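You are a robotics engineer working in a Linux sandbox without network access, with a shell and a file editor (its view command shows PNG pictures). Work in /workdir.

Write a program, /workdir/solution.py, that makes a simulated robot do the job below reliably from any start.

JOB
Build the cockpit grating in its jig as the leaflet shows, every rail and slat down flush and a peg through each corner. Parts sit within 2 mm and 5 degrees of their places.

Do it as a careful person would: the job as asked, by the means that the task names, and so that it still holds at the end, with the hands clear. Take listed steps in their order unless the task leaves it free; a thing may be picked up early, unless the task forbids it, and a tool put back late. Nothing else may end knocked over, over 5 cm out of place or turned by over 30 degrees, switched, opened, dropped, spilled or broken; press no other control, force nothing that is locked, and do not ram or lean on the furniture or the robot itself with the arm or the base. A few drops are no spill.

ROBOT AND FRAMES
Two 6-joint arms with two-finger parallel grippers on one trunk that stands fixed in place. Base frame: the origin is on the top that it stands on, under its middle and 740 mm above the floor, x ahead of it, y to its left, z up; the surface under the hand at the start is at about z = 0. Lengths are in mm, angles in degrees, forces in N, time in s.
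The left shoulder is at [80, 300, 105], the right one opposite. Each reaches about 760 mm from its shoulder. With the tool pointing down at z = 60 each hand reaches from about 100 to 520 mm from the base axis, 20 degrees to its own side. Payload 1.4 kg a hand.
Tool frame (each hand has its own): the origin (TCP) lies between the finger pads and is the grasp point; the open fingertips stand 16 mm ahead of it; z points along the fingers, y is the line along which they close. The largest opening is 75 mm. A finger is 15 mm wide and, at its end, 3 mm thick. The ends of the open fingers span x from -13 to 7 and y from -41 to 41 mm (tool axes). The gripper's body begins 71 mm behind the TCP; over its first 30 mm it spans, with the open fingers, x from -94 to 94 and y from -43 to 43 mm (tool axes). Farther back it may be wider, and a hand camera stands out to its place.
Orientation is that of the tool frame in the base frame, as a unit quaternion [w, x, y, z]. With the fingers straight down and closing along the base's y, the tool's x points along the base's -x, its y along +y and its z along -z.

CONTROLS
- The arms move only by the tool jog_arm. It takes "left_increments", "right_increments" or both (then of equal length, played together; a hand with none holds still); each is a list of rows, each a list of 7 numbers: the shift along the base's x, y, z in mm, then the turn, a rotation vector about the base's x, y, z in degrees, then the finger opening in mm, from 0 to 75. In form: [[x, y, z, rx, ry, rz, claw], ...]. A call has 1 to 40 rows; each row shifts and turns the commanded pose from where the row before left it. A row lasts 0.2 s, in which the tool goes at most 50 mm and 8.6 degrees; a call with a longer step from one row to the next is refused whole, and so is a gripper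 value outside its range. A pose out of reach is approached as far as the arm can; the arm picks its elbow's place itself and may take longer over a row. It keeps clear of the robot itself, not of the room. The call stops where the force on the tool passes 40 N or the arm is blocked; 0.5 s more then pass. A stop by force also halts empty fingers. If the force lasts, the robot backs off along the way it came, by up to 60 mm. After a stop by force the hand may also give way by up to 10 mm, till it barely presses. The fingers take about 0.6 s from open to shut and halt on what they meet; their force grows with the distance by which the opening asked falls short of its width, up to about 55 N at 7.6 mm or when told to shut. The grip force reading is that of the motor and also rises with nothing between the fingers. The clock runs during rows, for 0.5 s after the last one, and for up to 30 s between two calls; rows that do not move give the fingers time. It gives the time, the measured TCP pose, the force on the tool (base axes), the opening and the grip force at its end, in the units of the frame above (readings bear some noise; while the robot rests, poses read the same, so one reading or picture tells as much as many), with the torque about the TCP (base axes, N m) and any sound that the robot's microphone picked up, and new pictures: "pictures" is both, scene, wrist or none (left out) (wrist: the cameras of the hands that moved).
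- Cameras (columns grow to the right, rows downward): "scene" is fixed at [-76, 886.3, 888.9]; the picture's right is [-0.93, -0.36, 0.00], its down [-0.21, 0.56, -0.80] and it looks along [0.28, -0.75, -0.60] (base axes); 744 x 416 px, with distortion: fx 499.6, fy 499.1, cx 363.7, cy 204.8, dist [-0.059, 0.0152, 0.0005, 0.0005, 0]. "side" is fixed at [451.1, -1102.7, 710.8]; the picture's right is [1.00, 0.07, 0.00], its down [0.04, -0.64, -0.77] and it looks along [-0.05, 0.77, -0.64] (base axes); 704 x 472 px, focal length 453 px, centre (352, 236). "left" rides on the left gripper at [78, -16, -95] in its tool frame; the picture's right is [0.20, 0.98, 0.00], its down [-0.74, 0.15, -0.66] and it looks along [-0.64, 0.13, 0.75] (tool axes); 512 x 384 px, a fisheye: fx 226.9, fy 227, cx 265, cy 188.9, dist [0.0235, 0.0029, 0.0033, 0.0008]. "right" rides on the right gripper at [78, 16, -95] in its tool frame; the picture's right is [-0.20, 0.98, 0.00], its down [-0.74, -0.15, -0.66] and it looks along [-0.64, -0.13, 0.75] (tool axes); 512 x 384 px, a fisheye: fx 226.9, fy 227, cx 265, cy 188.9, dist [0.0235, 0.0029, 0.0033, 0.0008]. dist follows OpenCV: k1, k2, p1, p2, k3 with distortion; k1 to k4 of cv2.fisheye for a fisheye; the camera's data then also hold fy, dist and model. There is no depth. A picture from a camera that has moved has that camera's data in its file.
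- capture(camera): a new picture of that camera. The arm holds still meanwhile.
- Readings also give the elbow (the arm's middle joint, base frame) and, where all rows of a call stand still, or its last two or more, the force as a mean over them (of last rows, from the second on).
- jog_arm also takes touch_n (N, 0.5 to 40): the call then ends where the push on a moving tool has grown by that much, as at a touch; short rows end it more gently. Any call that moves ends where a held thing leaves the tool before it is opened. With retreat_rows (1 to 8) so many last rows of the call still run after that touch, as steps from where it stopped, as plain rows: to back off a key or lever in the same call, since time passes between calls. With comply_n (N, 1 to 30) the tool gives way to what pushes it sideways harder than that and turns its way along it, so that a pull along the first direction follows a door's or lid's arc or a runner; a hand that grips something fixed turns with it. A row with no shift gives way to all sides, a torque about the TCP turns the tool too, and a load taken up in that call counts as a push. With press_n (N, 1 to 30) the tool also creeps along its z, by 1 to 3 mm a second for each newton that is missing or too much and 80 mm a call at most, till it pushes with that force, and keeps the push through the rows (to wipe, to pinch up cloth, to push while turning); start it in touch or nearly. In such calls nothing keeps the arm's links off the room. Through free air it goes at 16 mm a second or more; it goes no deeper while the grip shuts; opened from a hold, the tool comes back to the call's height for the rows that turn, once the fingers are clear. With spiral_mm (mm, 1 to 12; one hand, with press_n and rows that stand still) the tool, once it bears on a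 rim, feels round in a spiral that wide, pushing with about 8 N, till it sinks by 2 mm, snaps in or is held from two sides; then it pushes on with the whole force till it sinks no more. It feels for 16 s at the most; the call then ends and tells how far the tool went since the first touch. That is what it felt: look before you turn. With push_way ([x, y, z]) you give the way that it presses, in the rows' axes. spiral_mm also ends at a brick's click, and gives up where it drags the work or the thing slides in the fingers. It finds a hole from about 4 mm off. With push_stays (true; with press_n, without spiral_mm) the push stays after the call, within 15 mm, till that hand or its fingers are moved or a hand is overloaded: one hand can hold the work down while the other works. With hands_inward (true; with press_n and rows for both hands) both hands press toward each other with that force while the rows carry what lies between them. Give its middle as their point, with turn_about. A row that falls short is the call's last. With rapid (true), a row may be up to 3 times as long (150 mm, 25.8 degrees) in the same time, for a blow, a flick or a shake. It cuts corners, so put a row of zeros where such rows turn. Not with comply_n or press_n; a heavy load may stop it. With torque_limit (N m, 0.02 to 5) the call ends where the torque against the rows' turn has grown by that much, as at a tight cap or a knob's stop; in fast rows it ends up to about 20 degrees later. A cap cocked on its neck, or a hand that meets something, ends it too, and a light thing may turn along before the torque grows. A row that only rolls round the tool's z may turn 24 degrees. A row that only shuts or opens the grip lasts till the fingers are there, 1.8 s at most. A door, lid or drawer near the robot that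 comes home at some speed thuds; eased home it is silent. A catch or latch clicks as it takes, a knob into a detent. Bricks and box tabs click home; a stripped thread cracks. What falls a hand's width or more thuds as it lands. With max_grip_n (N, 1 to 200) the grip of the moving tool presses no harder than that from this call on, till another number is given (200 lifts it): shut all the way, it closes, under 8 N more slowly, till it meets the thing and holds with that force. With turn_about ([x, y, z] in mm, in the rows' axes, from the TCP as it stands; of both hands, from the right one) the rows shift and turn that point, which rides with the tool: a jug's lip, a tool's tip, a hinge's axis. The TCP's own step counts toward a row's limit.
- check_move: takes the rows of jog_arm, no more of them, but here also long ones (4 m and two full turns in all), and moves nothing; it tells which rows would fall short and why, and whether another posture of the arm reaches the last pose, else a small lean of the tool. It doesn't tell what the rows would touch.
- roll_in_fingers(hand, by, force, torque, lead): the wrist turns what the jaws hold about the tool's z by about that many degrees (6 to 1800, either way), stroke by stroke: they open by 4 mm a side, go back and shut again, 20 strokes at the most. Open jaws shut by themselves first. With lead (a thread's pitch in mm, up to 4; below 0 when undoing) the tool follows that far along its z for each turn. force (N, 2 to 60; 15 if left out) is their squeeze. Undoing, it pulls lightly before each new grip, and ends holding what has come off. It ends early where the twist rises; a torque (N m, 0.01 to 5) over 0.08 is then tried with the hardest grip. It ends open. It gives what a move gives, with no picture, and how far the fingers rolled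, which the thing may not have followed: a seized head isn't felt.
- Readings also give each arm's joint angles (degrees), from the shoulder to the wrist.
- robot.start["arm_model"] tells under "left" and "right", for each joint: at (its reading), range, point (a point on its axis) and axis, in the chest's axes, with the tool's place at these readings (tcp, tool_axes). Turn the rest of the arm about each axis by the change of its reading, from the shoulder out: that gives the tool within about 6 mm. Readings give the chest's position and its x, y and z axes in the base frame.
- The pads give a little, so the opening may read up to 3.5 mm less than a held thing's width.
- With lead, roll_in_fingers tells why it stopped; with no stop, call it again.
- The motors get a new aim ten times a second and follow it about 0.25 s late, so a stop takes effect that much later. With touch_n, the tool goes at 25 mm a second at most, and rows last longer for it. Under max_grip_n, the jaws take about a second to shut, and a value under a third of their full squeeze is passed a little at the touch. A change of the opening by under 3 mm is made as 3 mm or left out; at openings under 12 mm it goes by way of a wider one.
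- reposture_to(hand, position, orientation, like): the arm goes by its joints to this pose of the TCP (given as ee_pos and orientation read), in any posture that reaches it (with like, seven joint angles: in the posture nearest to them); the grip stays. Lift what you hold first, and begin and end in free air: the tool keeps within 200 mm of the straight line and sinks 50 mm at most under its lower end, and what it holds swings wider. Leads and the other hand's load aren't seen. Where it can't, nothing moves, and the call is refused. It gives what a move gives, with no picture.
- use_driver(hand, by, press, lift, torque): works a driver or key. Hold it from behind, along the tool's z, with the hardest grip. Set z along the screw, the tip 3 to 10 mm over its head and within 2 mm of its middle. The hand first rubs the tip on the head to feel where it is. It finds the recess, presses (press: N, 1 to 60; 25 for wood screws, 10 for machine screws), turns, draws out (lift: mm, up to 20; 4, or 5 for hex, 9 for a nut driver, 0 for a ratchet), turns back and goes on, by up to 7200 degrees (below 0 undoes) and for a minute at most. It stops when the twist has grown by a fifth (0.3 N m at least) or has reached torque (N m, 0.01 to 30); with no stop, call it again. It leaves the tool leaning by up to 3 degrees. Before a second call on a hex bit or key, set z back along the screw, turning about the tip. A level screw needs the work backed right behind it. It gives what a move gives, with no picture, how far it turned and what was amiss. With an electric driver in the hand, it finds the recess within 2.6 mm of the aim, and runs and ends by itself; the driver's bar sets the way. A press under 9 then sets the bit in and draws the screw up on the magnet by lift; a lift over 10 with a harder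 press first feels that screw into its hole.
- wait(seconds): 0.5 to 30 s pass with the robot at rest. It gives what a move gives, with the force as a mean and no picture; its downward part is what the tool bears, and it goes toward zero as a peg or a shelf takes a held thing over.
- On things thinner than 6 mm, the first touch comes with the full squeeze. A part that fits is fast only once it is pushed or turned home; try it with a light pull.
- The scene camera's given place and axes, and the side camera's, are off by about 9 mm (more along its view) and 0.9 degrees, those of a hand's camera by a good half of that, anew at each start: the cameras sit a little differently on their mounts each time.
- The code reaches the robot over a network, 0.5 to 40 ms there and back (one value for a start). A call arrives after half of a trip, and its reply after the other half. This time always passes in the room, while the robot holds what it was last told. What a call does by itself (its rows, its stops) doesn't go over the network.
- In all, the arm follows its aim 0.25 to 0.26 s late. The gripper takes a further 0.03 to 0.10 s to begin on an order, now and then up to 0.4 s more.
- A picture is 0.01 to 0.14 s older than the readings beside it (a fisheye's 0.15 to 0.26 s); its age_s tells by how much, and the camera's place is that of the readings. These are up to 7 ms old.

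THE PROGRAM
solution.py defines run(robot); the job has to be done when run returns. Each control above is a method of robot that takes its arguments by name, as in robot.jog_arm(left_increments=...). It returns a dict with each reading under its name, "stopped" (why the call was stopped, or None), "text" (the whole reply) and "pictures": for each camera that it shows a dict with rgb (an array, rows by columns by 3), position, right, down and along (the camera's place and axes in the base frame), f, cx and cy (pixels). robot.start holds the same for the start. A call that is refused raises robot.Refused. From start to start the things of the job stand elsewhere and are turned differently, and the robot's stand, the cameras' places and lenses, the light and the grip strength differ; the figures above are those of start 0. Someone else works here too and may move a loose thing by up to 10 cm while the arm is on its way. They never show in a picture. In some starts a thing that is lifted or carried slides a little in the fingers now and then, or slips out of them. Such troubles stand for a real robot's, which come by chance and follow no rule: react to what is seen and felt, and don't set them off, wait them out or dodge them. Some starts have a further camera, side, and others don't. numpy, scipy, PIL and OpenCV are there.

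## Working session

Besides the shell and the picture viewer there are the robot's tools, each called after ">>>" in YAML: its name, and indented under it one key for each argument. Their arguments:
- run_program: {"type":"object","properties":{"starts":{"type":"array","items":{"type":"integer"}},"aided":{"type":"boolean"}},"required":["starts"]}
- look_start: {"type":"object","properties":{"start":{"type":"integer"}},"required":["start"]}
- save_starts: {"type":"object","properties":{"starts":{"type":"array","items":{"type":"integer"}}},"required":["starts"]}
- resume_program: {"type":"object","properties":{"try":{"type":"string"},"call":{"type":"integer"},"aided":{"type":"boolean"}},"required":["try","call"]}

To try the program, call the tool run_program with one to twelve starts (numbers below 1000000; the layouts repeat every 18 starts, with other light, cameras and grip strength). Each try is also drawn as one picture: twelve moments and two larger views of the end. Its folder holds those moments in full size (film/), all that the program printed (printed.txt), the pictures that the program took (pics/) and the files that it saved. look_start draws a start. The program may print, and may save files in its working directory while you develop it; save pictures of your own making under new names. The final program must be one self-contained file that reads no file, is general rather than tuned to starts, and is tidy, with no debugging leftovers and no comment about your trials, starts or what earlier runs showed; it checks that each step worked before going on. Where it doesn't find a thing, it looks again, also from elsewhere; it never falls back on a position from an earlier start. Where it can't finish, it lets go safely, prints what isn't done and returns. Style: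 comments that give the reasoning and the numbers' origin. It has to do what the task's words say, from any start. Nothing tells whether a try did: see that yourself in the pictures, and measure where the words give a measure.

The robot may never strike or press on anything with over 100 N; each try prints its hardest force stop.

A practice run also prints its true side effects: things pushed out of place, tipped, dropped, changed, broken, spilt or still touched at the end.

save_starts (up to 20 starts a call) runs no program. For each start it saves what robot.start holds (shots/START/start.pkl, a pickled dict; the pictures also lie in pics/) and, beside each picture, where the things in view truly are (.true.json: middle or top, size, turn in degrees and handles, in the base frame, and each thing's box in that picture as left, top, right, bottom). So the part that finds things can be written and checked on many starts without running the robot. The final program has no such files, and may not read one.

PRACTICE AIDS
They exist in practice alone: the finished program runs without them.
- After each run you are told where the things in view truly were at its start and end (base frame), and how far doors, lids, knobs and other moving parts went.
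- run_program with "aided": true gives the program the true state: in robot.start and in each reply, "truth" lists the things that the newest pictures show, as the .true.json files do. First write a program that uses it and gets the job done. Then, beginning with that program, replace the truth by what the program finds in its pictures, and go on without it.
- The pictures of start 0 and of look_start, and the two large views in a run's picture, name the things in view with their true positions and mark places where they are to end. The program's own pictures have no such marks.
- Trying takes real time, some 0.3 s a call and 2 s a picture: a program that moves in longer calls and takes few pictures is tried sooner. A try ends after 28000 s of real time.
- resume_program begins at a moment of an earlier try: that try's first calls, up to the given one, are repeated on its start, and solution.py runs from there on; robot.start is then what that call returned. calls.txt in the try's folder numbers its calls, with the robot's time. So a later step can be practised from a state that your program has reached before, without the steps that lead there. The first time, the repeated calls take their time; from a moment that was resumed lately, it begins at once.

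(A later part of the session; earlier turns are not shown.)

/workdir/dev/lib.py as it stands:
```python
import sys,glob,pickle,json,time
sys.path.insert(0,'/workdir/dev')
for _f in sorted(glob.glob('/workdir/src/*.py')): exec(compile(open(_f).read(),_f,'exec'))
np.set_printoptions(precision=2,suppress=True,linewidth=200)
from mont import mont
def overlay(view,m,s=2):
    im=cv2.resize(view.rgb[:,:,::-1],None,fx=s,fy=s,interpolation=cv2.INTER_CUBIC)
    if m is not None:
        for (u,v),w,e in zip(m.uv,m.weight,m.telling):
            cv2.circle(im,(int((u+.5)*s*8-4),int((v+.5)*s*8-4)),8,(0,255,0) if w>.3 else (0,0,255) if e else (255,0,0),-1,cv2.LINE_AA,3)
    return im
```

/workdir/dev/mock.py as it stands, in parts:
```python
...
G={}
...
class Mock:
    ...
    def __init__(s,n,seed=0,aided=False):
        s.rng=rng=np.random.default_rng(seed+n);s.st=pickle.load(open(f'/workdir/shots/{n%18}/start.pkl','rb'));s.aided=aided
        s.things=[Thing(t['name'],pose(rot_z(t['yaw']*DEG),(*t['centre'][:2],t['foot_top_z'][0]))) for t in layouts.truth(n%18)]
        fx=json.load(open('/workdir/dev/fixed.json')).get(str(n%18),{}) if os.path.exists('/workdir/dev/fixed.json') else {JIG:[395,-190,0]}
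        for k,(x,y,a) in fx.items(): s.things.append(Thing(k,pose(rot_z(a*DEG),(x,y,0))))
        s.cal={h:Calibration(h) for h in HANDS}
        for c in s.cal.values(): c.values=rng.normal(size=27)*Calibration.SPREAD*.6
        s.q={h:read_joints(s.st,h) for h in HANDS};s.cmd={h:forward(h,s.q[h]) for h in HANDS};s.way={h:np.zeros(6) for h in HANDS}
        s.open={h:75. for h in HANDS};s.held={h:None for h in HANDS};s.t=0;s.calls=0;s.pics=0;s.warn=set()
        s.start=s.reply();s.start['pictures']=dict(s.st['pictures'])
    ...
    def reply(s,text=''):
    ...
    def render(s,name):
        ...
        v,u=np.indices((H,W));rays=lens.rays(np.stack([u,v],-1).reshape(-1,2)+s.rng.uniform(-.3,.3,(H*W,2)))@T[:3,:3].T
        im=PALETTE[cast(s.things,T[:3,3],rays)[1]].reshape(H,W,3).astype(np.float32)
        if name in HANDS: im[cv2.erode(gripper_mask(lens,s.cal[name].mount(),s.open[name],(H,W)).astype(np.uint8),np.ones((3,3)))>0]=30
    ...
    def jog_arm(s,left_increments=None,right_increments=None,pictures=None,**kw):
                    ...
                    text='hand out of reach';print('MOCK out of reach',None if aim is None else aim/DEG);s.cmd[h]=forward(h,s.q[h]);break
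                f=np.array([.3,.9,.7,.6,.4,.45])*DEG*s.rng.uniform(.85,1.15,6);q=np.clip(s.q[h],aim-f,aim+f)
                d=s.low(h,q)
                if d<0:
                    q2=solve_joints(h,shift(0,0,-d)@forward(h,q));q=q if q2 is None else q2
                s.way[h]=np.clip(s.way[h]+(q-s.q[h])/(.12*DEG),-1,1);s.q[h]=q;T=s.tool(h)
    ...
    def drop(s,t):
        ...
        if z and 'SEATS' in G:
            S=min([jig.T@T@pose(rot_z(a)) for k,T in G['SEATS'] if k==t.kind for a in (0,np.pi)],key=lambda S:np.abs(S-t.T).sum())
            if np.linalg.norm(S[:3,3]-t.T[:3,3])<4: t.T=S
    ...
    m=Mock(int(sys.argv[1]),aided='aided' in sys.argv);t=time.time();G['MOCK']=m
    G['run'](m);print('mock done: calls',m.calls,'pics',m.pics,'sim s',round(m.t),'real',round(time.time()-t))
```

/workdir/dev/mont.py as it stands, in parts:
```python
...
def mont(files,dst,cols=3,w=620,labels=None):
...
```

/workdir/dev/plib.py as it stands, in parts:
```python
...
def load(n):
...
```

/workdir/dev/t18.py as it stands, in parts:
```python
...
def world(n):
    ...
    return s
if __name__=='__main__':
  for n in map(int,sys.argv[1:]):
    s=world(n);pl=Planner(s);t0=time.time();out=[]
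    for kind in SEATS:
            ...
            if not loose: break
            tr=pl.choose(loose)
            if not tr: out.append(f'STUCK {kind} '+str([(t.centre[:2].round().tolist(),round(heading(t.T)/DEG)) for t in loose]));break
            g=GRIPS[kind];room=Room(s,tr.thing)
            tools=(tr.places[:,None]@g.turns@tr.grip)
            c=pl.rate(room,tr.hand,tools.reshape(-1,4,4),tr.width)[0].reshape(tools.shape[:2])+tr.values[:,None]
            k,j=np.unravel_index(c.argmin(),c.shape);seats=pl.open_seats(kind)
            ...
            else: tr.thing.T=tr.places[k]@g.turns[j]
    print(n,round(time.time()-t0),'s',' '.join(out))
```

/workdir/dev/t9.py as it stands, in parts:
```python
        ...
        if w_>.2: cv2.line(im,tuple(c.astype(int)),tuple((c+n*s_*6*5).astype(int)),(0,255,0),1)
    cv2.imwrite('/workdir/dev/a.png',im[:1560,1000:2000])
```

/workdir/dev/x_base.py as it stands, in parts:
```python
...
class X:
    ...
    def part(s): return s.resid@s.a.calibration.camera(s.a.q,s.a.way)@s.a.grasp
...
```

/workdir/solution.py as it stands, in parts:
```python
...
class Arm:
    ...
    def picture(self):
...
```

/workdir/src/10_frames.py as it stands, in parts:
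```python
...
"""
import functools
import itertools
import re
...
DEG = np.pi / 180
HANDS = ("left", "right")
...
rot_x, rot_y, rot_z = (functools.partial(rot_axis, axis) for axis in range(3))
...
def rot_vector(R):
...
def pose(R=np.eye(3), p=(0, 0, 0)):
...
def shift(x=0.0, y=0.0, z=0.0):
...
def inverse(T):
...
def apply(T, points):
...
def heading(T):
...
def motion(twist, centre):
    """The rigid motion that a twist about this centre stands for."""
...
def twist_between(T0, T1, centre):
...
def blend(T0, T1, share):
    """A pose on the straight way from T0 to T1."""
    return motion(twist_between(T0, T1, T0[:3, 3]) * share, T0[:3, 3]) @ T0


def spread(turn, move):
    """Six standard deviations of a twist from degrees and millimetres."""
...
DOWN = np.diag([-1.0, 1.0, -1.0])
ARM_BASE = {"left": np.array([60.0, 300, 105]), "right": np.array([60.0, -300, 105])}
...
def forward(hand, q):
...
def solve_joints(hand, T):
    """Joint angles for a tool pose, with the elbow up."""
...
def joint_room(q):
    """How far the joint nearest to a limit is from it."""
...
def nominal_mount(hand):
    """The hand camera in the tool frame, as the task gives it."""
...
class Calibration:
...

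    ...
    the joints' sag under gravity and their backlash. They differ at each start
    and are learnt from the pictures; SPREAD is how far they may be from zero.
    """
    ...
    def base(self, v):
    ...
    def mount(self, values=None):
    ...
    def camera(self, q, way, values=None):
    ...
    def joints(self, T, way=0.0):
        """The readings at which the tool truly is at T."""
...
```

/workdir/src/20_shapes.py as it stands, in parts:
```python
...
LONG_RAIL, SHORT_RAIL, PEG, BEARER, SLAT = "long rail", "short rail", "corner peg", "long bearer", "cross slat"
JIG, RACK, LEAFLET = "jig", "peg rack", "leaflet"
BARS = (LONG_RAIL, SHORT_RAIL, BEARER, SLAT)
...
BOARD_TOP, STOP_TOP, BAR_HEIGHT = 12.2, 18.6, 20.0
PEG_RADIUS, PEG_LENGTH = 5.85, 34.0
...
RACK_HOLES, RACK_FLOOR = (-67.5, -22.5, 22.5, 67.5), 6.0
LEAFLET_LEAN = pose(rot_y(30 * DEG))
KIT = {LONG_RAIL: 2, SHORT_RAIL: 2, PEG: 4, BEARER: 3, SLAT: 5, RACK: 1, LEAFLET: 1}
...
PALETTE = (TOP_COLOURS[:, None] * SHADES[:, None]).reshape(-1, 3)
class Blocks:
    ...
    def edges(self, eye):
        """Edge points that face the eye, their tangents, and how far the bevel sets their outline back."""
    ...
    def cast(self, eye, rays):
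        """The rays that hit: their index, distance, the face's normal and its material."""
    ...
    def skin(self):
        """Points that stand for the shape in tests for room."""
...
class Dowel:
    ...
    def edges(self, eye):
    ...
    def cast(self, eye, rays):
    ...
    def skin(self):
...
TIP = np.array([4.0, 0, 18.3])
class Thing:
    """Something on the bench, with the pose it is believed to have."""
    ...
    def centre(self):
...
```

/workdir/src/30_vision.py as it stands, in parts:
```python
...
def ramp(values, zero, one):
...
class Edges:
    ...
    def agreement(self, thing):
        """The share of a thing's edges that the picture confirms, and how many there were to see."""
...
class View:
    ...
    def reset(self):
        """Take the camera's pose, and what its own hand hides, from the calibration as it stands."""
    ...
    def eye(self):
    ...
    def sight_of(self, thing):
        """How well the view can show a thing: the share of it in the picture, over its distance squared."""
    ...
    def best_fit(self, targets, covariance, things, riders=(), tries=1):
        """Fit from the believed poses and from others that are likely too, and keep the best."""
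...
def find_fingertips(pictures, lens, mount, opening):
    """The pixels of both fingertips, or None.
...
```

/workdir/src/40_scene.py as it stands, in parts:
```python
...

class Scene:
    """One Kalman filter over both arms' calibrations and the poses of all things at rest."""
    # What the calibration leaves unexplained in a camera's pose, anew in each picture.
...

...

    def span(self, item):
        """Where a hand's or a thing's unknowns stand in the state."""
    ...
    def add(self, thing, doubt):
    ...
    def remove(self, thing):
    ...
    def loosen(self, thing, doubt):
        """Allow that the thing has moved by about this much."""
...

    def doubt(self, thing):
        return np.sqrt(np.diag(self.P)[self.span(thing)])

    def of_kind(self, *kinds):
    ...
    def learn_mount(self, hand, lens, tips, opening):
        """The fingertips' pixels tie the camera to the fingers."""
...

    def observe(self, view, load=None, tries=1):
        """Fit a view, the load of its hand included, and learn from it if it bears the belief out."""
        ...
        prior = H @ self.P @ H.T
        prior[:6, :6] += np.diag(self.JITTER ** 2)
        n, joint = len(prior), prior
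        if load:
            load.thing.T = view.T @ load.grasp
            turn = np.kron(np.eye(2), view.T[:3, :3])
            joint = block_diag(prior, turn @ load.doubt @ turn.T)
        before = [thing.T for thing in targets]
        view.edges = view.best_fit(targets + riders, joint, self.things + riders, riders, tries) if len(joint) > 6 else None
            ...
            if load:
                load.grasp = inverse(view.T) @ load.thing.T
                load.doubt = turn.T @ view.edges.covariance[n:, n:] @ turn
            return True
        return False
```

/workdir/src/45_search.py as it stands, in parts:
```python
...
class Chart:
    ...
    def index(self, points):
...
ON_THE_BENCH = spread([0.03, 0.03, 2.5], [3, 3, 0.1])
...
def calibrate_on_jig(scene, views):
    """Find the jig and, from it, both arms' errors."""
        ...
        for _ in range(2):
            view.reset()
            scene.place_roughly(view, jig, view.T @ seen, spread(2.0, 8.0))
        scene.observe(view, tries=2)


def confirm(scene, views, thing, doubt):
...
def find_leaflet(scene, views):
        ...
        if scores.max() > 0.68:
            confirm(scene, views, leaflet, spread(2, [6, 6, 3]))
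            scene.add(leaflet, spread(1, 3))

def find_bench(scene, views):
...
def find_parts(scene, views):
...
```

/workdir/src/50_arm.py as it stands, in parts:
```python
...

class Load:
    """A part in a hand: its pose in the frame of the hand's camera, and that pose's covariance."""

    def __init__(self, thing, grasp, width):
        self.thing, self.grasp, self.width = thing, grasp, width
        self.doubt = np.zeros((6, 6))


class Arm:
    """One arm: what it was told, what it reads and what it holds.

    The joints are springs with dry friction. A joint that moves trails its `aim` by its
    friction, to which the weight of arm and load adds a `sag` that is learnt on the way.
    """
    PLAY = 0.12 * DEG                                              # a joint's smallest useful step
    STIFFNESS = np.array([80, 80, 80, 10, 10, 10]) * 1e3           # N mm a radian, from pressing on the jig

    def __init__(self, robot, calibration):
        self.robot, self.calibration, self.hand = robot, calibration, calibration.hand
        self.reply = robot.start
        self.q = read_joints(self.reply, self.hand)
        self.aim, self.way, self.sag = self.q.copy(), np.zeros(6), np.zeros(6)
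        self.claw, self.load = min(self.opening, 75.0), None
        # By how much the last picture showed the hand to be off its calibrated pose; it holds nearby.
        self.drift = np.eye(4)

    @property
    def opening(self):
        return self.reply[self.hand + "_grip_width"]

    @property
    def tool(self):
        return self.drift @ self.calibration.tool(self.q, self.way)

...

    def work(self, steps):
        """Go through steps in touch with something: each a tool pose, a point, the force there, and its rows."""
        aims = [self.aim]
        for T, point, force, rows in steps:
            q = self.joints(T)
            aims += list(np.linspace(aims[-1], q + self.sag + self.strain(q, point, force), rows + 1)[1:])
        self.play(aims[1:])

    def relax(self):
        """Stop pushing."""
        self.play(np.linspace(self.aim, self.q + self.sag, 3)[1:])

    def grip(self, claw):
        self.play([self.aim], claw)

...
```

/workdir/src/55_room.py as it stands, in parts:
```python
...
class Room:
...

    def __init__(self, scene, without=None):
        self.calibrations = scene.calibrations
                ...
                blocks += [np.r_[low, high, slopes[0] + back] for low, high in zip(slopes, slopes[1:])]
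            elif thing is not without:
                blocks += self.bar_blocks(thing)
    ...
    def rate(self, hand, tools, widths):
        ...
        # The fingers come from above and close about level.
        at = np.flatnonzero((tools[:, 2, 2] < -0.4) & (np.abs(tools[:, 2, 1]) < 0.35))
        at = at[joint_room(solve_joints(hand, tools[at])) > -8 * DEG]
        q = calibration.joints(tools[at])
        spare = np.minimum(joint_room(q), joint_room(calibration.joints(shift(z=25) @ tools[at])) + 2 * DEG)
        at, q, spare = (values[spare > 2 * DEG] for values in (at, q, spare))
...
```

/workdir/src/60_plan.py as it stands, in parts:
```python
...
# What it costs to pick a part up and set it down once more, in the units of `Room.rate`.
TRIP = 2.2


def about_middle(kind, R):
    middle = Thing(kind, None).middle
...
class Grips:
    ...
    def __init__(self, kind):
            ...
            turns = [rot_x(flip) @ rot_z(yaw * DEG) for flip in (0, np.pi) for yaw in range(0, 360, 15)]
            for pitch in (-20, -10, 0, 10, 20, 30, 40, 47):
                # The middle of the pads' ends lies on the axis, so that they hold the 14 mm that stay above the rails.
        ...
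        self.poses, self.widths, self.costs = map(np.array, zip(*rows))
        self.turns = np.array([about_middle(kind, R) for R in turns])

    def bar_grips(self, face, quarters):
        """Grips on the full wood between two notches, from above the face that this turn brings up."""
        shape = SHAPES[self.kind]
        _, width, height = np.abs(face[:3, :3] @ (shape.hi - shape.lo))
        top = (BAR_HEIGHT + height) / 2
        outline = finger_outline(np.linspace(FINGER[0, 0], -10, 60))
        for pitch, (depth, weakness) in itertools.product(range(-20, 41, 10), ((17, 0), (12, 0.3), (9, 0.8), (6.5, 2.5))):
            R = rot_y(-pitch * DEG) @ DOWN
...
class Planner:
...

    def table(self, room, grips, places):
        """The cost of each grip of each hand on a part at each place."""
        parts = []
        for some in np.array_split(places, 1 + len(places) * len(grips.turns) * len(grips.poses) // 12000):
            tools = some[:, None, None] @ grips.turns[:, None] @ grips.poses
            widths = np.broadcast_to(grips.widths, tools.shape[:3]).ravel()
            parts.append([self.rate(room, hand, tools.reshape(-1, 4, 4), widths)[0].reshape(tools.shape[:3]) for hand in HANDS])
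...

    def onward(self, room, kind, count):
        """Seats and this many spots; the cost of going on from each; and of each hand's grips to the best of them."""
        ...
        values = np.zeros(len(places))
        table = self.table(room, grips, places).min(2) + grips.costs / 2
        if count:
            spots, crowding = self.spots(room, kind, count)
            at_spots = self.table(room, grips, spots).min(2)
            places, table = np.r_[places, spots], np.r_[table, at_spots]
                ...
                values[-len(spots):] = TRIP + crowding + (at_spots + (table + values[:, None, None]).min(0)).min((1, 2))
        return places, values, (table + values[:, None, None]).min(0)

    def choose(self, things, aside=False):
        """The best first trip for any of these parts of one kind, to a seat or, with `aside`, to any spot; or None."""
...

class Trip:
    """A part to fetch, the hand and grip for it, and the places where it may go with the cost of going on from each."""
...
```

```bash
cd /workdir && python dev/t18.py 1 2 3 4 5 7 8 9 & cd /workdir && python dev/t18.py 10 12 13 14 15 16 17; wait
```

```text
10 5 s lrL0.4 lrL5.1> lrL0.0 srL0.0 srL0.1 cpR0.3 cpR2.3> cpL0.1 cpR2.6> cpL0.3 cpR2.7> cpL0.4 lbL0.0 lbL0.0 STUCK long bearer [([471.0, 713.0], 133)] csL0.6 csL1.2 csR1.9 csR2.4 STUCK cross slat [([676.0, -105.0], 126)]
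12 4 s lrR0.0 lrR0.0 srR0.0 srR0.2 cpR0.1 cpR0.1 cpR0.3 cpR3.8> cpR0.7 lbR0.5 lbL1.7 lbL2.6> lbR0.4 csR1.0 csR1.0 csR1.3 csR1.8 csR3.1
13 3 s lrR0.0 lrR0.0 srR0.0 srR0.5 cpR0.1 cpR0.3 cpR0.7 cpR3.4> cpR0.7 lbR0.2 lbR1.7 lbR1.7 csR1.0 csR1.3 csR1.3 STUCK cross slat [([578.0, -485.0], 91), ([606.0, -771.0], 138)]
14 4 s lrR0.0 lrL2.2> lrR0.0 srR0.0 srR0.2 cpR0.1 cpR0.1 cpR0.6 cpR3.3> cpR0.7 lbR0.3 lbL1.7 lbL2.6> lbR0.4 csR1.0 csR1.0 csR1.0 csR2.7 csR3.9
15 3 s lrL0.0 lrR1.3 srR0.0 srR0.4 cpR0.5 cpR0.8 cpR3.4> cpR0.7 STUCK corner peg [([695.0, -335.0], 67)] lbL0.0 lbL0.6 lbL0.9 csR1.0 csR1.0 csR1.0 csR1.6 STUCK cross slat [([569.0, -354.0], 82)]
16 4 s lrR0.0 lrR0.0 srR0.0 srR0.2 cpR0.1 cpR0.1 cpR0.3 cpR2.2 lbR0.3 lbR1.7 lbL2.6> lbR0.4 csR1.3 csR1.3 csR1.3 csR1.3 STUCK cross slat [([655.0, -527.0], 63)]
17 4 s lrR0.0 lrR0.0 srR0.0 srR0.4 cpR0.1 cpR0.1 cpR0.8 cpR3.6> cpR0.7 lbR0.0 lbR1.7 lbL2.6> lbR0.4 csR1.0 csR1.0 csR1.3 csR1.8 STUCK cross slat [([621.0, -644.0], 98)]
1 4 s lrR0.0 lrR2.3> lrR0.0 srR0.0 srR0.2 cpR0.1 cpR0.1 cpR0.6 cpR3.5> cpR0.7 lbR0.5 lbL1.7 lbL2.6> lbR0.4 csR1.0 csR1.0 csR1.3 csR1.3 STUCK cross slat [([606.0, -498.0], 85)]
2 3 s lrR0.0 lrL2.8 srR0.0 srR0.0 cpR0.1 cpR0.6 cpR0.7 cpR1.0 lbL0.3 lbL0.9 lbL2.5 csR1.0 csR1.0 csR1.3 csR1.3 STUCK cross slat [([691.0, -444.0], 105)]
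3 3 s lrR0.0 lrR0.0 srR0.0 srR1.6 cpR0.1 cpR0.1 cpR0.4 cpR3.4> cpR0.7 lbR0.2 lbL1.7 lbR3.5 csR1.0 csR1.0 csR1.0 csR2.1 STUCK cross slat [([707.0, -595.0], 119)]
4 4 s lrR0.0 lrL2.2> lrR0.0 srR0.1 srR0.2 cpR0.1 cpR0.1 cpR2.9> cpR0.3 STUCK corner peg [([668.0, -438.0], 23)] lbR1.3 lbL1.7 lbR1.7 csR1.0 csR1.0 csR1.3 csR1.3 csR1.4
5 5 s lrR0.0 lrR0.0 srR0.0 srR0.2 cpR0.1 cpR0.1 cpR2.7> cpR0.3 cpR3.1> cpR0.7 lbR0.1 lbL1.7 lbL2.6> lbR0.4 csR1.0 csR1.4 csR1.3 csR1.4 STUCK cross slat [([698.0, -582.0], 110)]
7 3 s lrR0.0 lrR0.0 srR0.0 srR0.3 cpR0.1 cpR1.1 cpR3.2> cpR0.3 lbR0.2 lbR1.7 lbL1.7 csR1.0 csR1.0 csR1.3 csR1.3 csR3.0
8 5 s lrR0.0 lrR3.8 srR0.0 srR0.0 cpR0.1 cpR0.1 cpR0.1 STUCK corner peg [([573.0, -602.0], 17)] lbR0.0 lbR0.0 lbL1.3 csR1.0 csR1.0 csR1.3 csR1.6 STUCK cross slat [([395.0, -699.0], 35)]
9 4 s lrR0.4 lrL2.6> lrR0.0 srR0.0 srR0.2 cpR0.1 cpR0.2 cpR0.4 cpR0.7 lbR0.4 lbR0.3 lbL2.6> lbR0.4 csR1.0 csR1.3 csR1.3 csR4.0 csR4.3
```

```bash
cd /workdir && cat > dev/t19.py <<'EOF'
exec(open('/workdir/dev/t18.py').read().split("if __name__")[0])
for p in (0,10,20,30,40,47,52,56,60):
    R=rot_y(-p*DEG)@DOWN;r=np.arange(400,800.)
    T=pose(R,np.c_[r+60,0*r-300,0*r+28.5]-R@[0,0,9]);q=solve_joints('right',T)
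    ok=joint_room(q)>2*DEG
    body=np.r_[HAND_BODY,CAMERA_BALL+nominal_mount('right')[:3,3]]
    print(p,r[ok].max(),'straight',r[np.isfinite(q).all(1)].max(),(q[ok][-1]/DEG).round(),'low',apply(T[0],body)[:,2].min().round())
def draw(n):
    s=world(n);room=Room(s);im=cv2.applyColorMap((np.sqrt(room.fine.clip(0,255))*16).astype(np.uint8)[::-1,::-1],cv2.COLORMAP_VIRIDIS)
    im=im[90:760,(60 if n==10 else 400):(1100 if n==10 else 1440)].copy();cv2.putText(im,str(n),(20,50),0,1.5,(0,0,255),3);return im
mont([draw(n) for n in (4,7,8,15,10,6)],'/workdir/dev/a.png',2,700)
EOF
python dev/t19.py
```

```text
0 454.0 straight 462.0 [  0.  60. -56.  -4.  -0.   0.] low 98.0
10 500.0 straight 505.0 [  0.  62. -61. -11.  -0.   0.] low 96.0
20 545.0 straight 550.0 [  0.  62. -60. -22.  -0.   0.] low 88.0
30 592.0 straight 596.0 [  0.  64. -61. -33.  -0.   0.] low 67.0
40 637.0 straight 642.0 [  0.  66. -60. -46.  -0.   0.] low 44.0
47 668.0 straight 673.0 [  0.  68. -60. -55.  -0.   0.] low 28.0
52 688.0 straight 693.0 [  0.  69. -60. -62.  -0.   0.] low 17.0
56 704.0 straight 708.0 [  0.  71. -61. -66.  -0.   0.] low 8.0
60 718.0 straight 722.0 [  0.  73. -61. -72.  -0.   0.] low -1.0
```

View /workdir/dev/a.png

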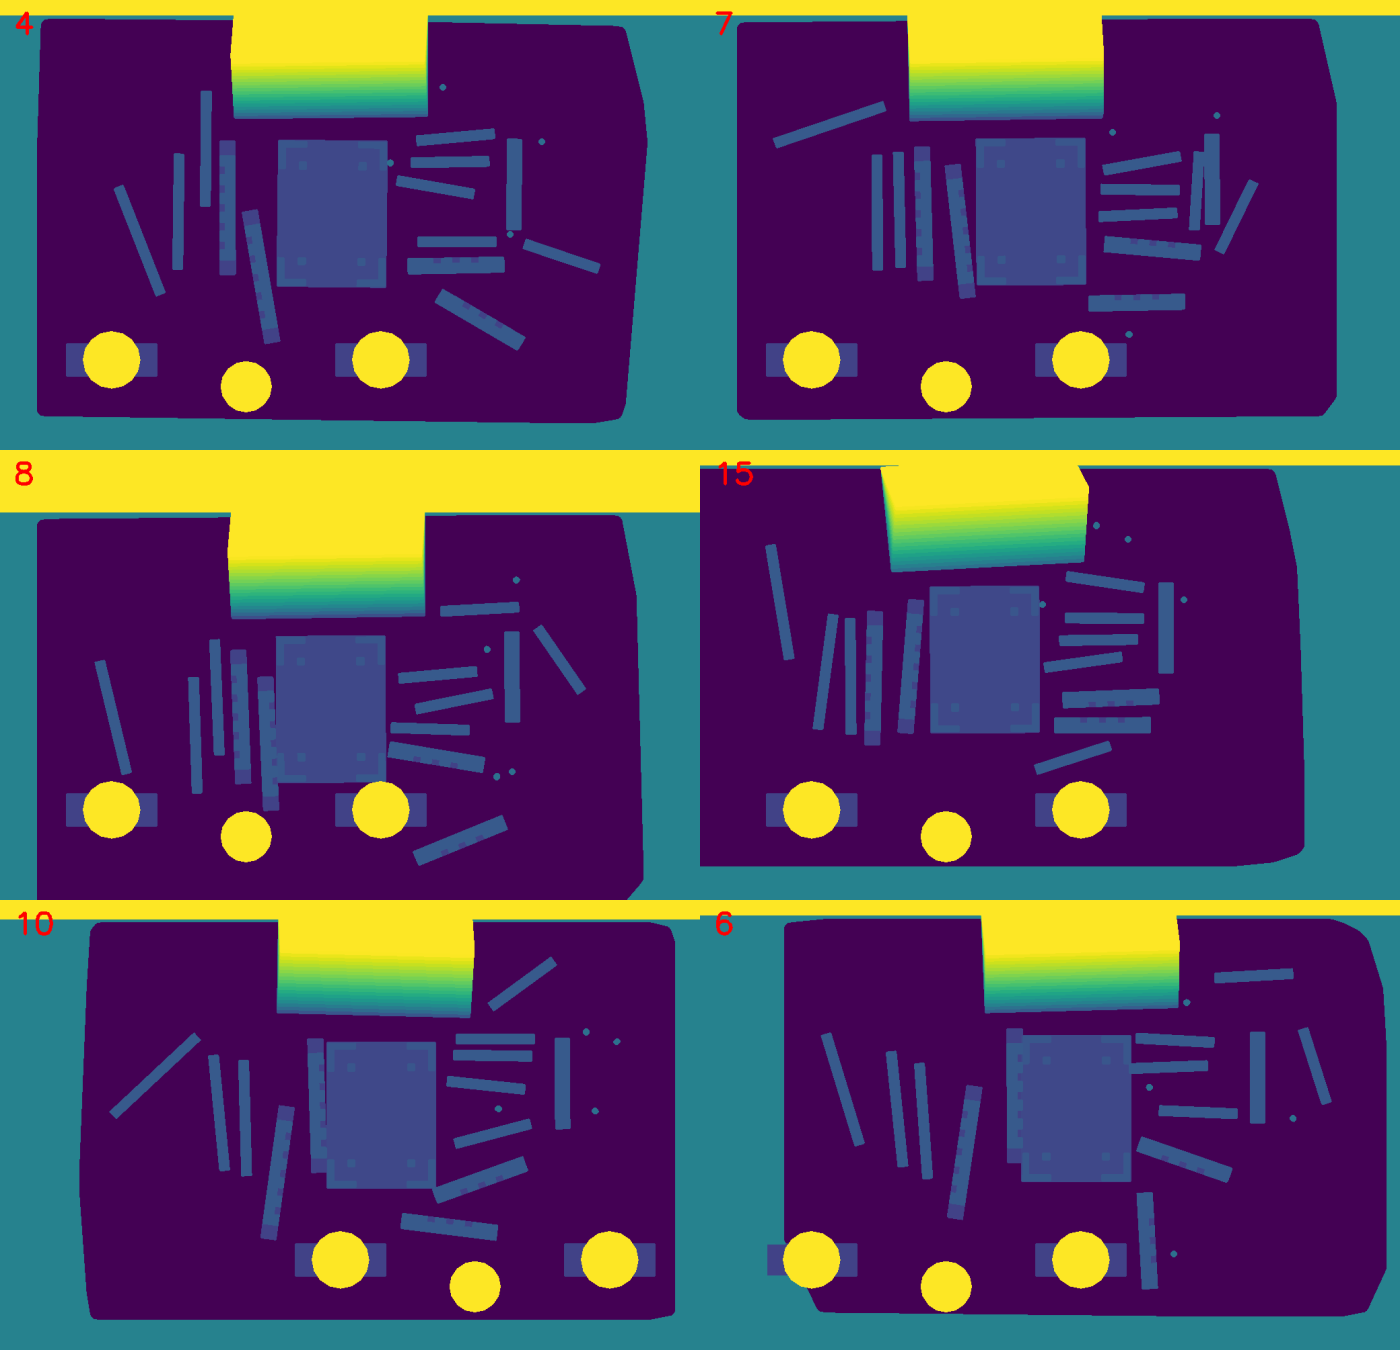

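```bash
cd /workdir && python - <<'EOF'
p='/workdir/src/55_room.py';s=open(p).read()
s=s.replace("spare = np.minimum(joint_room(q), joint_room(calibration.joints(shift(z=25) @ tools[at])) + 2 * DEG)","spare = joint_room(q)")
s=s.replace("(tools[:, 2, 2] < -0.4) & (np.abs(tools[:, 2, 1]) < 0.35)","(tools[:, 2, 2] < -0.4) & (np.abs(tools[:, 2, 1]) < 0.45)")
open(p,'w').write(s)
p='/workdir/src/60_plan.py';s=open(p).read()
s=s.replace("(-20, -10, 0, 10, 20, 30, 40, 47)","(-30, -20, -10, 0, 10, 20, 30, 40, 46, 51, 54, 57)")
s=s.replace("itertools.product(range(-20, 41, 10),","itertools.product((-20, -10, 0, 10, 20, 30, 38, 44),")
s=s.replace('''        self.turns = np.array([about_middle(kind, R) for R in turns])
''','''        self.turns = np.array([about_middle(kind, R) for R in turns])

    def askew(self, angle):
        """The symmetries, leant either way along the line on which the fingers close; the squeeze rights the part."""
        pivot = np.array([0, 0, 28.5 if self.kind == PEG else BAR_HEIGHT / 2])
        return np.concatenate([self.turns @ motion(np.r_[sign * angle, np.zeros(5)], pivot) for sign in (-1, 1)])
''')
s=s.replace('''    def table(self, room, grips, places):
        """The cost of each grip of each hand on a part at each place."""
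        parts = []
        for some in np.array_split(places, 1 + len(places) * len(grips.turns) * len(grips.poses) // 12000):
            tools = some[:, None, None] @ grips.turns[:, None] @ grips.poses
''','''    def table(self, room, grips, places, turns):
        """The cost at each place of each hand's grips, with the part taken in each of these turns."""
        parts = []
        for some in np.array_split(places, 1 + len(places) * len(turns) * len(grips.poses) // 12000):
            tools = some[:, None, None] @ turns[:, None] @ grips.poses
''')
s=s.replace("self.table(room, grips, places).min(2)","self.table(room, grips, places, grips.turns).min(2)").replace("self.table(room, grips, spots).min(2)","self.table(room, grips, spots, grips.turns).min(2)")
a=s.index("    def choose(");b=s.index("class Trip")
s=s[:a]+'''    def choose(self, things, askew=0.0):
        """The best first trip for any of these parts of one kind, or None. An askew grip only serves to reach a spot."""
        grips, room = GRIPS[things[0].kind], Room(self.scene)
        turns = grips.askew(askew) if askew else grips.turns
        origins = np.array([self.table(Room(self.scene, thing), grips, thing.T[None], turns)[0] for thing in things])
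        for count in (0, 250, 900)[bool(askew):] if np.isfinite(origins).any() else ():
            places, values, onward = self.onward(room, grips.kind, count, not askew)
            total = origins + onward[:, None]
            if total.min() < (np.inf if count else TRIP + 2):
                k, hand, turn, grip = np.unravel_index(total.argmin(), total.shape)
                trip = Trip(things[k], HANDS[hand], turns[turn], grips.poses[grip], grips.widths[grip], places, values)
                trip.cost = total.min()
                return trip
        return None


'''+s[b:]
s=s.replace("def onward(self, room, kind, count):","def onward(self, room, kind, count, seating):").replace('''        return places, values, (table''','''            values[:-len(spots)] = 0 if seating else np.inf
        return places, values, (table''')
open(p,'w').write(s)
p='/workdir/dev/t18.py';s=open(p).read()
s=s.replace("tr=pl.choose(loose)\n","tr=pl.choose(loose)\n            for ang in (12,22):\n                if not tr: tr=pl.choose(loose,ang*DEG);out.append(f'[{ang}]')\n").replace("reshape(tools.shape[:2])+tr","reshape(tools.shape[:2])+tr").replace("print(n,round(time.time()-t0),'s',' '.join(out))","print(n,round(time.time()-t0),'s',' '.join(o for o in out if not(o[-1]!='>' and o[:2] in 'lr sr cp lb cs' and float(o[3:])<2)))")
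s=s.replace("    s=world(n);pl","    s=world(n)\n    if n==7: s.add(Thing(PEG,shift(740,-413)),spread(1,1))\n    pl")
open(p,'w').write(s)
EOF
python dev/t18.py 0 1 2 3 4 5 6 7 8 & cd /workdir && python dev/t18.py 9 10 12 13 14 15 16 17; wait
```

```text
0 4 s cpR2.8 lbL2.6> [12] [22] STUCK cross slat [([743.0, -490.0], 78)]
1 5 s lrR2.2> cpR2.8 lbL2.6> [12] csR6.8>
2 3 s lrL2.8 [12] [22] STUCK cross slat [([691.0, -444.0], 105)]
3 4 s cpR2.4 lbR3.1 csR2.4 [12] [22] csR6.1>
4 4 s lrL2.2> cpR2.8 [12] cpR5.4>
5 3 s cpR2.0 lbL3.4 [12] [22] STUCK cross slat [([698.0, -582.0], 110)]
6 4 s lrR3.8 cpR5.1> lbR3.3 [12] [22] STUCK cross slat [([493.0, -821.0], 18), ([694.0, -686.0], 93)]
7 3 s cpR2.8 cpR5.0 lbL3.3 csR3.0
8 4 s lrR3.8 cpR3.8> [12] csR3.8>
9 4 s lrL2.6> lbL2.6> csR2.7 csR2.7
10 6 s lrL5.1> cpR2.8 cpL2.8 cpR2.3> [12] [22] lbL3.8> csR2.1 csR3.0 [12] [22] csL8.4>
12 3 s cpR3.8 lbL2.6> csR2.7
13 6 s cpR3.3> [12] csR3.9> [12] [22] csR7.8>
14 4 s lrL2.2> cpR2.8 lbL2.6> csR2.7 csR3.0
15 4 s cpR3.6 [12] [22] STUCK corner peg [([695.0, -335.0], 67)] csR6.5>
16 4 s cpR2.2 lbL2.6> [12] [22] STUCK cross slat [([655.0, -527.0], 63)]
17 3 s cpR2.8 lbL3.6 [12] csR5.9>
```

```bash
cd /workdir && cat > dev/t20.py <<'EOF'
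exec(open('/workdir/dev/t18.py').read().split("if __name__")[0])
s=world(15);pl=Planner(s);peg=max(s.of_kind(PEG),key=lambda t:t.centre[0]);L=s.of_kind(LEAFLET)[0]
print(apply(inverse(L.T@inverse(LEAFLET_LEAN)),peg.centre))
s.remove(sorted(s.of_kind(PEG),key=lambda t:t.centre[0])[-2])
for a in (22,30,38):
    tr=pl.choose([peg],a*DEG);print(a,tr and tr.cost)
S=pickle.load(open(glob.glob('/workdir/runs/023_start15/survey.pkl')[0],'rb'))
ims=[cv2.imread(f) for f in sorted(glob.glob('/workdir/shots/15/pics/*side.png'))]
ims+=[x['picture']['rgb'][:,:,::-1] for x in S if x['hand']=='right' and x['opening']<70 and abs(x['q'][0])<.2]
mont([np.ascontiguousarray(i) for i in ims],'/workdir/dev/a.png',2,700);print(len(ims))
EOF
python dev/t20.py
```

```text
[  71.6  -245.65   36.98]
22 None
30 None
38 None
3
```

View /workdir/dev/a.png

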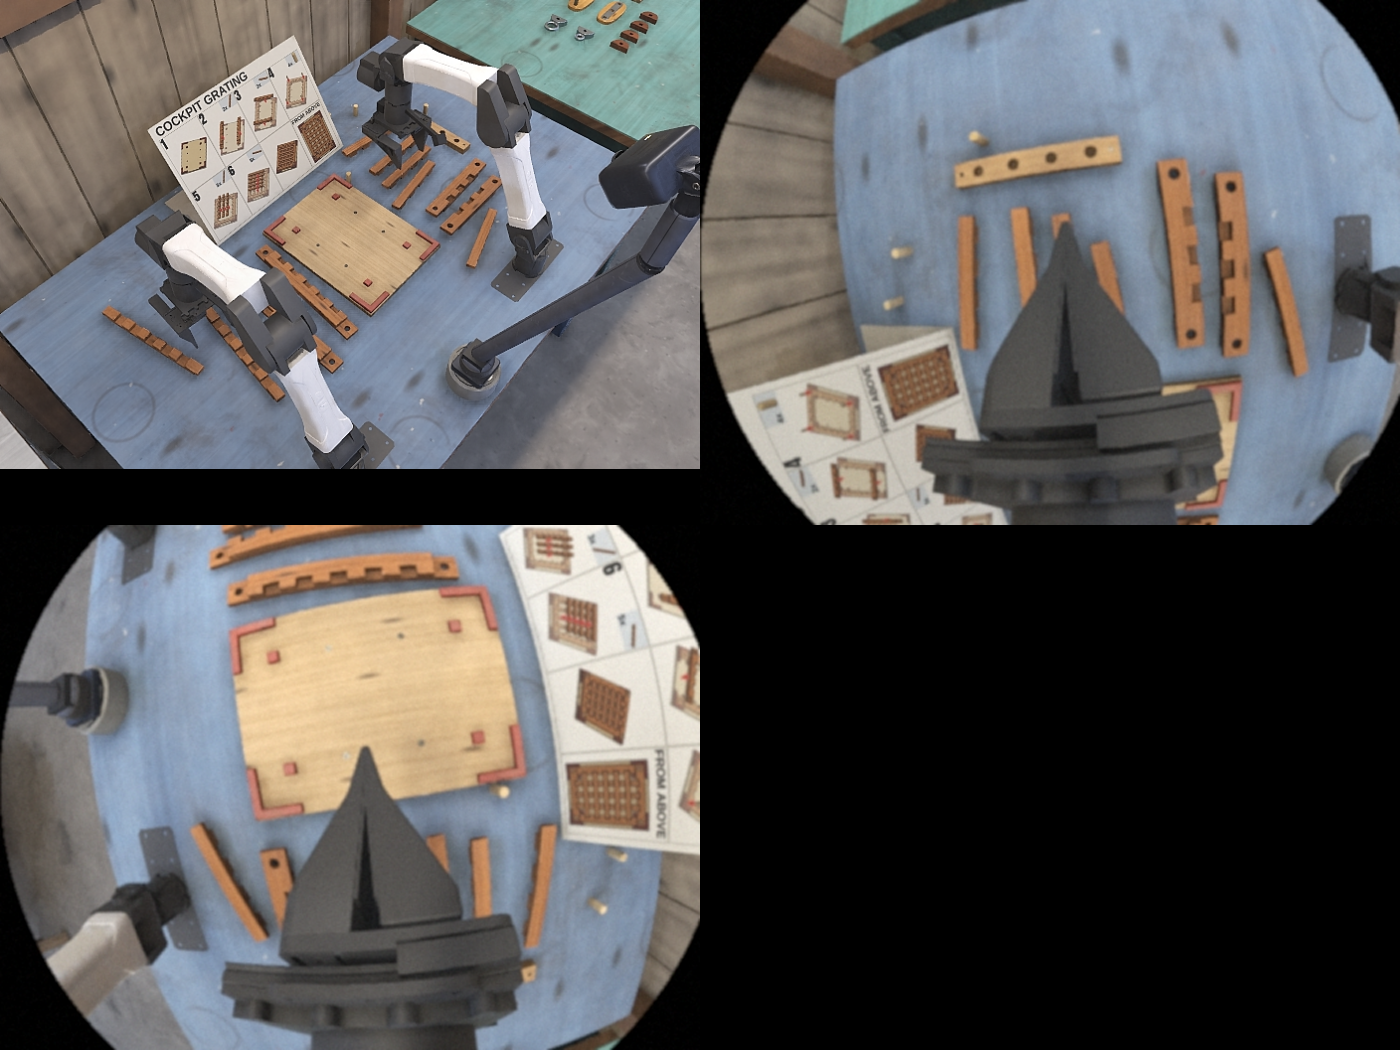

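```bash
cd /workdir && cat > dev/t20.py <<'EOF'
exec(open('/workdir/dev/t18.py').read().split("if __name__")[0])
print([(n,*(rot_vector(rot_z(-heading(L.T))@L.T[:3,:3])[:2]/DEG).round().astype(int).tolist()) for n in range(18) if n!=11 for L in world(n).of_kind(LEAFLET)])
s=world(15);pl=Planner(s);peg=max(s.of_kind(PEG),key=lambda t:t.centre[0]);L=s.of_kind(LEAFLET)[0]
s.remove(sorted(s.of_kind(PEG),key=lambda t:t.centre[0])[-2]);g=GRIPS[PEG];T0=L.T
for dy in (0,5,10,15,20):
    L.T=shift(y=dy)@T0;print(dy,[pl.table(Room(s,peg),g,peg.T[None],g.askew(a*DEG)).min().round(1) for a in (0,12,22,26)])
L.T=pose(rot_z(heading(T0)),T0[:3,3]*[1,1,0])@LEAFLET_LEAN
print('level',[pl.table(Room(s,peg),g,peg.T[None],g.askew(a*DEG)).min().round(1) for a in (0,12,22,26)])
EOF
python dev/t20.py
```

```text
[(0, 0, 27), (1, -3, 29), (2, -2, 29), (3, 0, 30), (4, -1, 27), (5, -3, 29), (6, 2, 29), (7, 1, 28), (8, -2, 29), (9, 0, 27), (10, 1, 30), (12, 2, 28), (13, 3, 33), (14, 1, 28), (15, 5, 32), (16, 1, 28), (17, -1, 29)]
0 [np.float64(inf), np.float64(inf), np.float64(inf), np.float64(1.1)]
5 [np.float64(inf), np.float64(inf), np.float64(0.3), np.float64(0.5)]
10 [np.float64(inf), np.float64(inf), np.float64(0.3), np.float64(0.5)]
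15 [np.float64(inf), np.float64(1.4), np.float64(0.3), np.float64(0.5)]
20 [np.float64(inf), np.float64(0.5), np.float64(0.3), np.float64(0.2)]
level [np.float64(inf), np.float64(1.1), np.float64(0.3), np.float64(0.5)]
```

```bash
cd /workdir && python - <<'EOF'
p='/workdir/src/20_shapes.py';s=open(p).read()
s=s.replace("pose(rot_y(30 * DEG))","pose(rot_y(28 * DEG))");open(p,'w').write(s)
p='/workdir/src/45_search.py';s=open(p).read()
s=s.replace('''            confirm(scene, views, leaflet, spread(2, [6, 6, 3]))
            scene.add(leaflet, spread(1, 3))''','''            confirm(scene, views, leaflet, spread([0.4, 0.4, 2], [6, 6, 1]))
            scene.add(leaflet, spread(0.4, [3, 3, 1]))''');open(p,'w').write(s)
p='/workdir/src/40_scene.py';s=open(p).read()
s=s.replace("def observe(self, view, load=None, tries=1):","def observe(self, view, load=None, tries=1, slack=1.0):")
s=s.replace("np.diag(self.JITTER ** 2)","np.diag((slack * self.JITTER) ** 2)")
s=s.replace('''        view.reset()
        targets = [thing''','''        view.reset()
        if load:
            load.follow_slide(view, self.things)
        targets = [thing''')
s=s.replace('''            load.thing.T = view.T @ load.grasp
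            turn = np.kron(np.eye(2), view.T[:3, :3])
            joint = block_diag(prior, turn @ load.doubt @ turn.T)
''','''            joint = block_diag(prior, load.enter(view, load.doubt))
''')
s=s.replace('''                load.grasp = inverse(view.T) @ load.thing.T
                load.doubt = turn.T @ view.edges.covariance[n:, n:] @ turn
''','''                load.learn(view, view.edges.covariance[n:, n:])
''')
s=s.replace('''class Scene:
''','''class Load:
    """A part in a hand: its pose in the frame of the hand's camera, and that pose's covariance."""

    def __init__(self, thing, mount, hold, width):
        self.thing, self.grasp, self.width = thing, inverse(mount) @ hold, width
        self.doubt = np.diag(spread(1.0, 0.8) ** 2)
        # Between flat pads it can pivot, and slide two ways.
        moves = [inverse(mount) @ motion(twist, TIP) @ hold for twist in np.diag(spread([0, 7, 0], [6, 0, 3]))]
        slides = np.array([twist_between(self.grasp, T, apply(self.grasp, thing.middle)) for T in moves])
        self.slide = slides.T @ slides

    def enter(self, view, doubt):
        """Put the part where the view should show it, and give this covariance in the base's axes."""
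        self.thing.T = view.T @ self.grasp
        turn = np.kron(np.eye(2), view.T[:3, :3])
        return turn @ doubt @ turn.T

    def learn(self, view, covariance):
        turn = np.kron(np.eye(2), view.T[:3, :3])
        self.grasp, self.doubt = inverse(view.T) @ self.thing.T, turn.T @ covariance @ turn

    def follow_slide(self, view, things):
        """Take it that the part has slid in the fingers if that explains the picture clearly better."""
        self.doubt = self.doubt + np.diag(spread(0.15, 0.15) ** 2) + self.slide / 400
        still, slid = (view.best_fit([self.thing], block_diag(1e-12 * np.eye(6), self.enter(view, doubt)),
                                     [*things, self.thing], [self.thing], tries)
                       for doubt, tries in ((self.doubt, 1), (self.doubt + self.slide, 6)))
        if slid and slid.support > (1.1 * max(still.support, 0) + 1 if still else 0):
            self.learn(view, 4 * slid.covariance[6:, 6:])


class Scene:
''')
open(p,'w').write(s)
p='/workdir/src/50_arm.py';s=open(p).read()
a=s.index("class Load:");b=s.index("class Arm:");s=s[:a]+s[b:]
a=s.index("    def work(");b=s.index("    def relax(")
s=s[:a]+'''    def work(self, steps):
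        """Go through steps in touch with something: each a tool pose, a point, the force there, and its rows."""
        aims, last, lead = [self.aim], self.q, self.aim - self.q - self.sag
        for T, point, force, rows in steps:
            q = self.joints(T)
            strain = self.strain(q, point, force)
            # The lead over a joint's friction changes sides as far as the joint is to move or push the other way.
            friction = self.friction(q)
            lead = np.clip(lead + 3 * (q - last + strain), -friction, friction)
            aims += list(np.linspace(aims[-1], q + self.sag + lead + strain, rows + 1)[1:])
            last = q
        self.play(aims[1:])

'''+s[b:]
open(p,'w').write(s)
p='/workdir/src/55_room.py';s=open(p).read()
s=s.replace("def __init__(self, scene, without=None):","def __init__(self, scene, *without):").replace("elif thing is not without:","elif thing not in without:")
open(p,'w').write(s)
p='/workdir/src/60_plan.py';s=open(p).read()
a=s.index("    def choose(");s=s[:a]+'''    def origins(self, thing, turns, *moved):
        """The cost of each grip on a part where it lies, once these others are out of the way."""
        return self.table(Room(self.scene, thing, *moved), GRIPS[thing.kind], thing.T[None], turns)[0]

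    def trip(self, things, askew=0.0, seating=True):
        """The best first trip for any of these parts of one kind, or None. Without `seating` it ends on a spot."""
        grips, room = GRIPS[things[0].kind], Room(self.scene)
        turns = grips.askew(askew) if askew else grips.turns
        origins = np.array([self.origins(thing, turns) for thing in things])
        for count in (0, 250, 900)[not seating:] if np.isfinite(origins).any() else ():
            places, values, onward = self.onward(room, grips.kind, count, seating)
            total = origins + onward[:, None]
            if total.min() < (np.inf if count else TRIP + 2):
                k, hand, turn, grip = np.unravel_index(total.argmin(), total.shape)
                return Trip(things[k], HANDS[hand], turns[turn], grips.poses[grip], grips.widths[grip], places, values,
                            self.open_seats(grips.kind))
        return None

    def clearing(self, things):
        """A trip that takes away another part which is all that keeps one of these from being gripped."""
        for thing, other in itertools.product(things, self.scene.of_kind(*SEATS)):
            if other not in things and other.seat is None and np.linalg.norm(other.centre - thing.centre) < other.radius + 160:
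                if np.isfinite(self.origins(thing, GRIPS[thing.kind].turns, other)).any():
                    trip = self.trip([other], seating=False)
                    if trip:
                        return trip._replace(shun=(thing.centre,))
        return None

    def destination(self, arm, trip, shun):
        """Where to take the load as it is really held: its pose there, the fingers' gap, and the seat's number or None."""
        room, kind = Room(self.scene), arm.load.thing.kind
        places = trip.places[:, None] @ GRIPS[kind].turns
        tools = shift(z=2) @ places @ inverse(arm.hold)
        costs, gaps = (column.reshape(places.shape[:2])
                       for column in self.rate(room, arm.hand, tools.reshape(-1, 4, 4), arm.load.width))
        spots, extra = trip.places[len(trip.seats):], trip.values.copy()
        extra[len(trip.seats):] += self.crowding(room, kind, spots) + sum(
            5 * (np.linalg.norm(spots[:, :3, 3] - place, axis=1) < 250) for place in shun)
        costs += extra[:, None] + np.nan_to_num(0.15 * np.abs(arm.joints(tools) - arm.q).sum(-1))
        k, turn = np.unravel_index(costs.argmin(), costs.shape)
        return (places[k, turn], gaps[k, turn], dict(enumerate(trip.seats)).get(k)) if np.isfinite(costs.min()) else None

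    def hook_poses(self, room, hand, tips):
        """Tool poses that put the shut fingertips at these points in turn, as upright as reach allows; or None."""
        x, y, _ = (tips - ARM_BASE[hand]).T
        leant = rot_z(np.arctan2(y, x))[:, None] @ rot_y(-np.arange(20, 64) * DEG)
        best, most = None, 3
        for spin in (0, 60, -60, 90, -90):
            R = leant @ rot_z(spin * DEG) @ DOWN
            tools = pose(R, tips[:, None] - R @ TIP)
            reached = joint_room(self.scene.calibrations[hand].joints(tools)) > 3 * DEG
            if reached.any(1).all():
                tools = tools[np.arange(len(tips)), reached.argmax(1)]
                head = room.headroom(hand, self.scene.calibrations[hand].joints(tools), tools, 0.0).min()
                if head > most and room.clear(apply(tools, on_both_fingers(FINGER_END, 3.0)), fine=True).min() > 1:
                    best, most = tools, head
        return best

    def push(self, things):
        """The best way to swing one of these bars within reach: the bar, the hand, the fingers' poses in its frame, its end pose.

        A bar pushed at d from its middle turns about the point at d - sqrt(d^2 + l^2), with l half its length.
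        """
        options = []
        for thing in things:
            room, grips, hi = Room(self.scene, thing), GRIPS[thing.kind], thing.shape.hi
            flat = pose(rot_z(heading(thing.T)), thing.T[:3, 3])
            for d, side, angle in itertools.product(np.array([-0.75, -0.4, 0.4, 0.75]) * hi[0], (-1, 1), (20, 35, 50, 65)):
                pivot = apply(flat, np.array([d - np.sign(d) * np.hypot(d, hi[0]), 0, 0]))
                moves = np.array([motion(np.r_[0, 0, -side * np.sign(d) * a * DEG, 0, 0, 0], pivot) for a in np.linspace(0, angle, 7)])
                if room.clear(apply(moves @ thing.T, thing.shape.skin()) + [0, 0, 2], fine=True).min() > 0:
                    end = moves[-1] @ thing.T
                    reach = min(np.linalg.norm(end[:2, 3] - base[:2]) for base in ARM_BASE.values())
                    cost = min(self.table(room, grips, end[None], grips.turns).min(), 8) + reach / 100 + angle / 60
                    # A leant finger has to come down 16 mm behind the bar to hook it.
                    tips = apply(moves @ flat, np.array([d, side * (hi[1] + 16), 13]))
                    options.append((cost, thing, room, tips, end))
        for _, thing, room, tips, end in sorted(options, key=lambda option: option[0]):
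            for hand in HANDS:
                tools = self.hook_poses(room, hand, tips)
                if tools is not None:
                    return Push(thing, hand, inverse(thing.T) @ tools, end)
        return None

    def viewpoints(self, place, count):
        """Hands and joint angles whose cameras look down on a place from different sides."""
        room, n, found = Room(self.scene), 3000, []
        lean = self.rng.uniform(0, 50 * DEG, n)
        R = rot_z(self.rng.uniform(0, 2 * np.pi, n)) @ rot_y(lean) @ rot_z(self.rng.uniform(0, 2 * np.pi, n)) @ DOWN
        distance = self.rng.uniform(200, 360, n)
        # The fingers cover the picture's lower half, so the place is put 18 degrees above its middle.
        cameras = pose(R @ rot_x(-18 * DEG), place - R[:, :, 2] * distance[:, None])
        for hand, calibration in self.scene.calibrations.items():
            tools = cameras @ inverse(calibration.mount())
            q = calibration.joints(tools)
            at = np.flatnonzero(joint_room(q) > 4 * DEG)
            free = np.minimum(room.headroom(hand, q[at], tools[at], 0.0), room.clear(apply(tools[at], FINGER_END), floor=PEG_LENGTH))
            found += [(hand, q[k], cameras[k, :3, 3], lean[k] + distance[k] / 500) for k in at[free > 30]]
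        chosen = []
        while found and len(chosen) < count:
            chosen.append(min(found, key=lambda new: new[3] + sum(
                ramp(np.linalg.norm(new[2] - old[2]), 160, 0) + (new[0] != old[0]) for old in chosen)))
        return [entry[:2] for entry in chosen]
'''
s=s.replace('''def about_middle(''','''# A part to fetch; the hand, and the part's turn, grip and width; the places where it may go, the cost of going
# on from each, the numbers of the seats that lead the list; and points to keep away from.
Trip = collections.namedtuple("Trip", "thing hand turn grip width places values seats shun", defaults=[()])
Push = collections.namedtuple("Push", "thing hand tools end")


def about_middle(''').replace("TRIP = 2.2\n\n\n","TRIP = 2.2\n")
open(p,'w').write(s)
p='/workdir/src/10_frames.py';s=open(p).read()
s=s.replace("import functools\n","import collections\nimport functools\n",1);open(p,'w').write(s)
EOF
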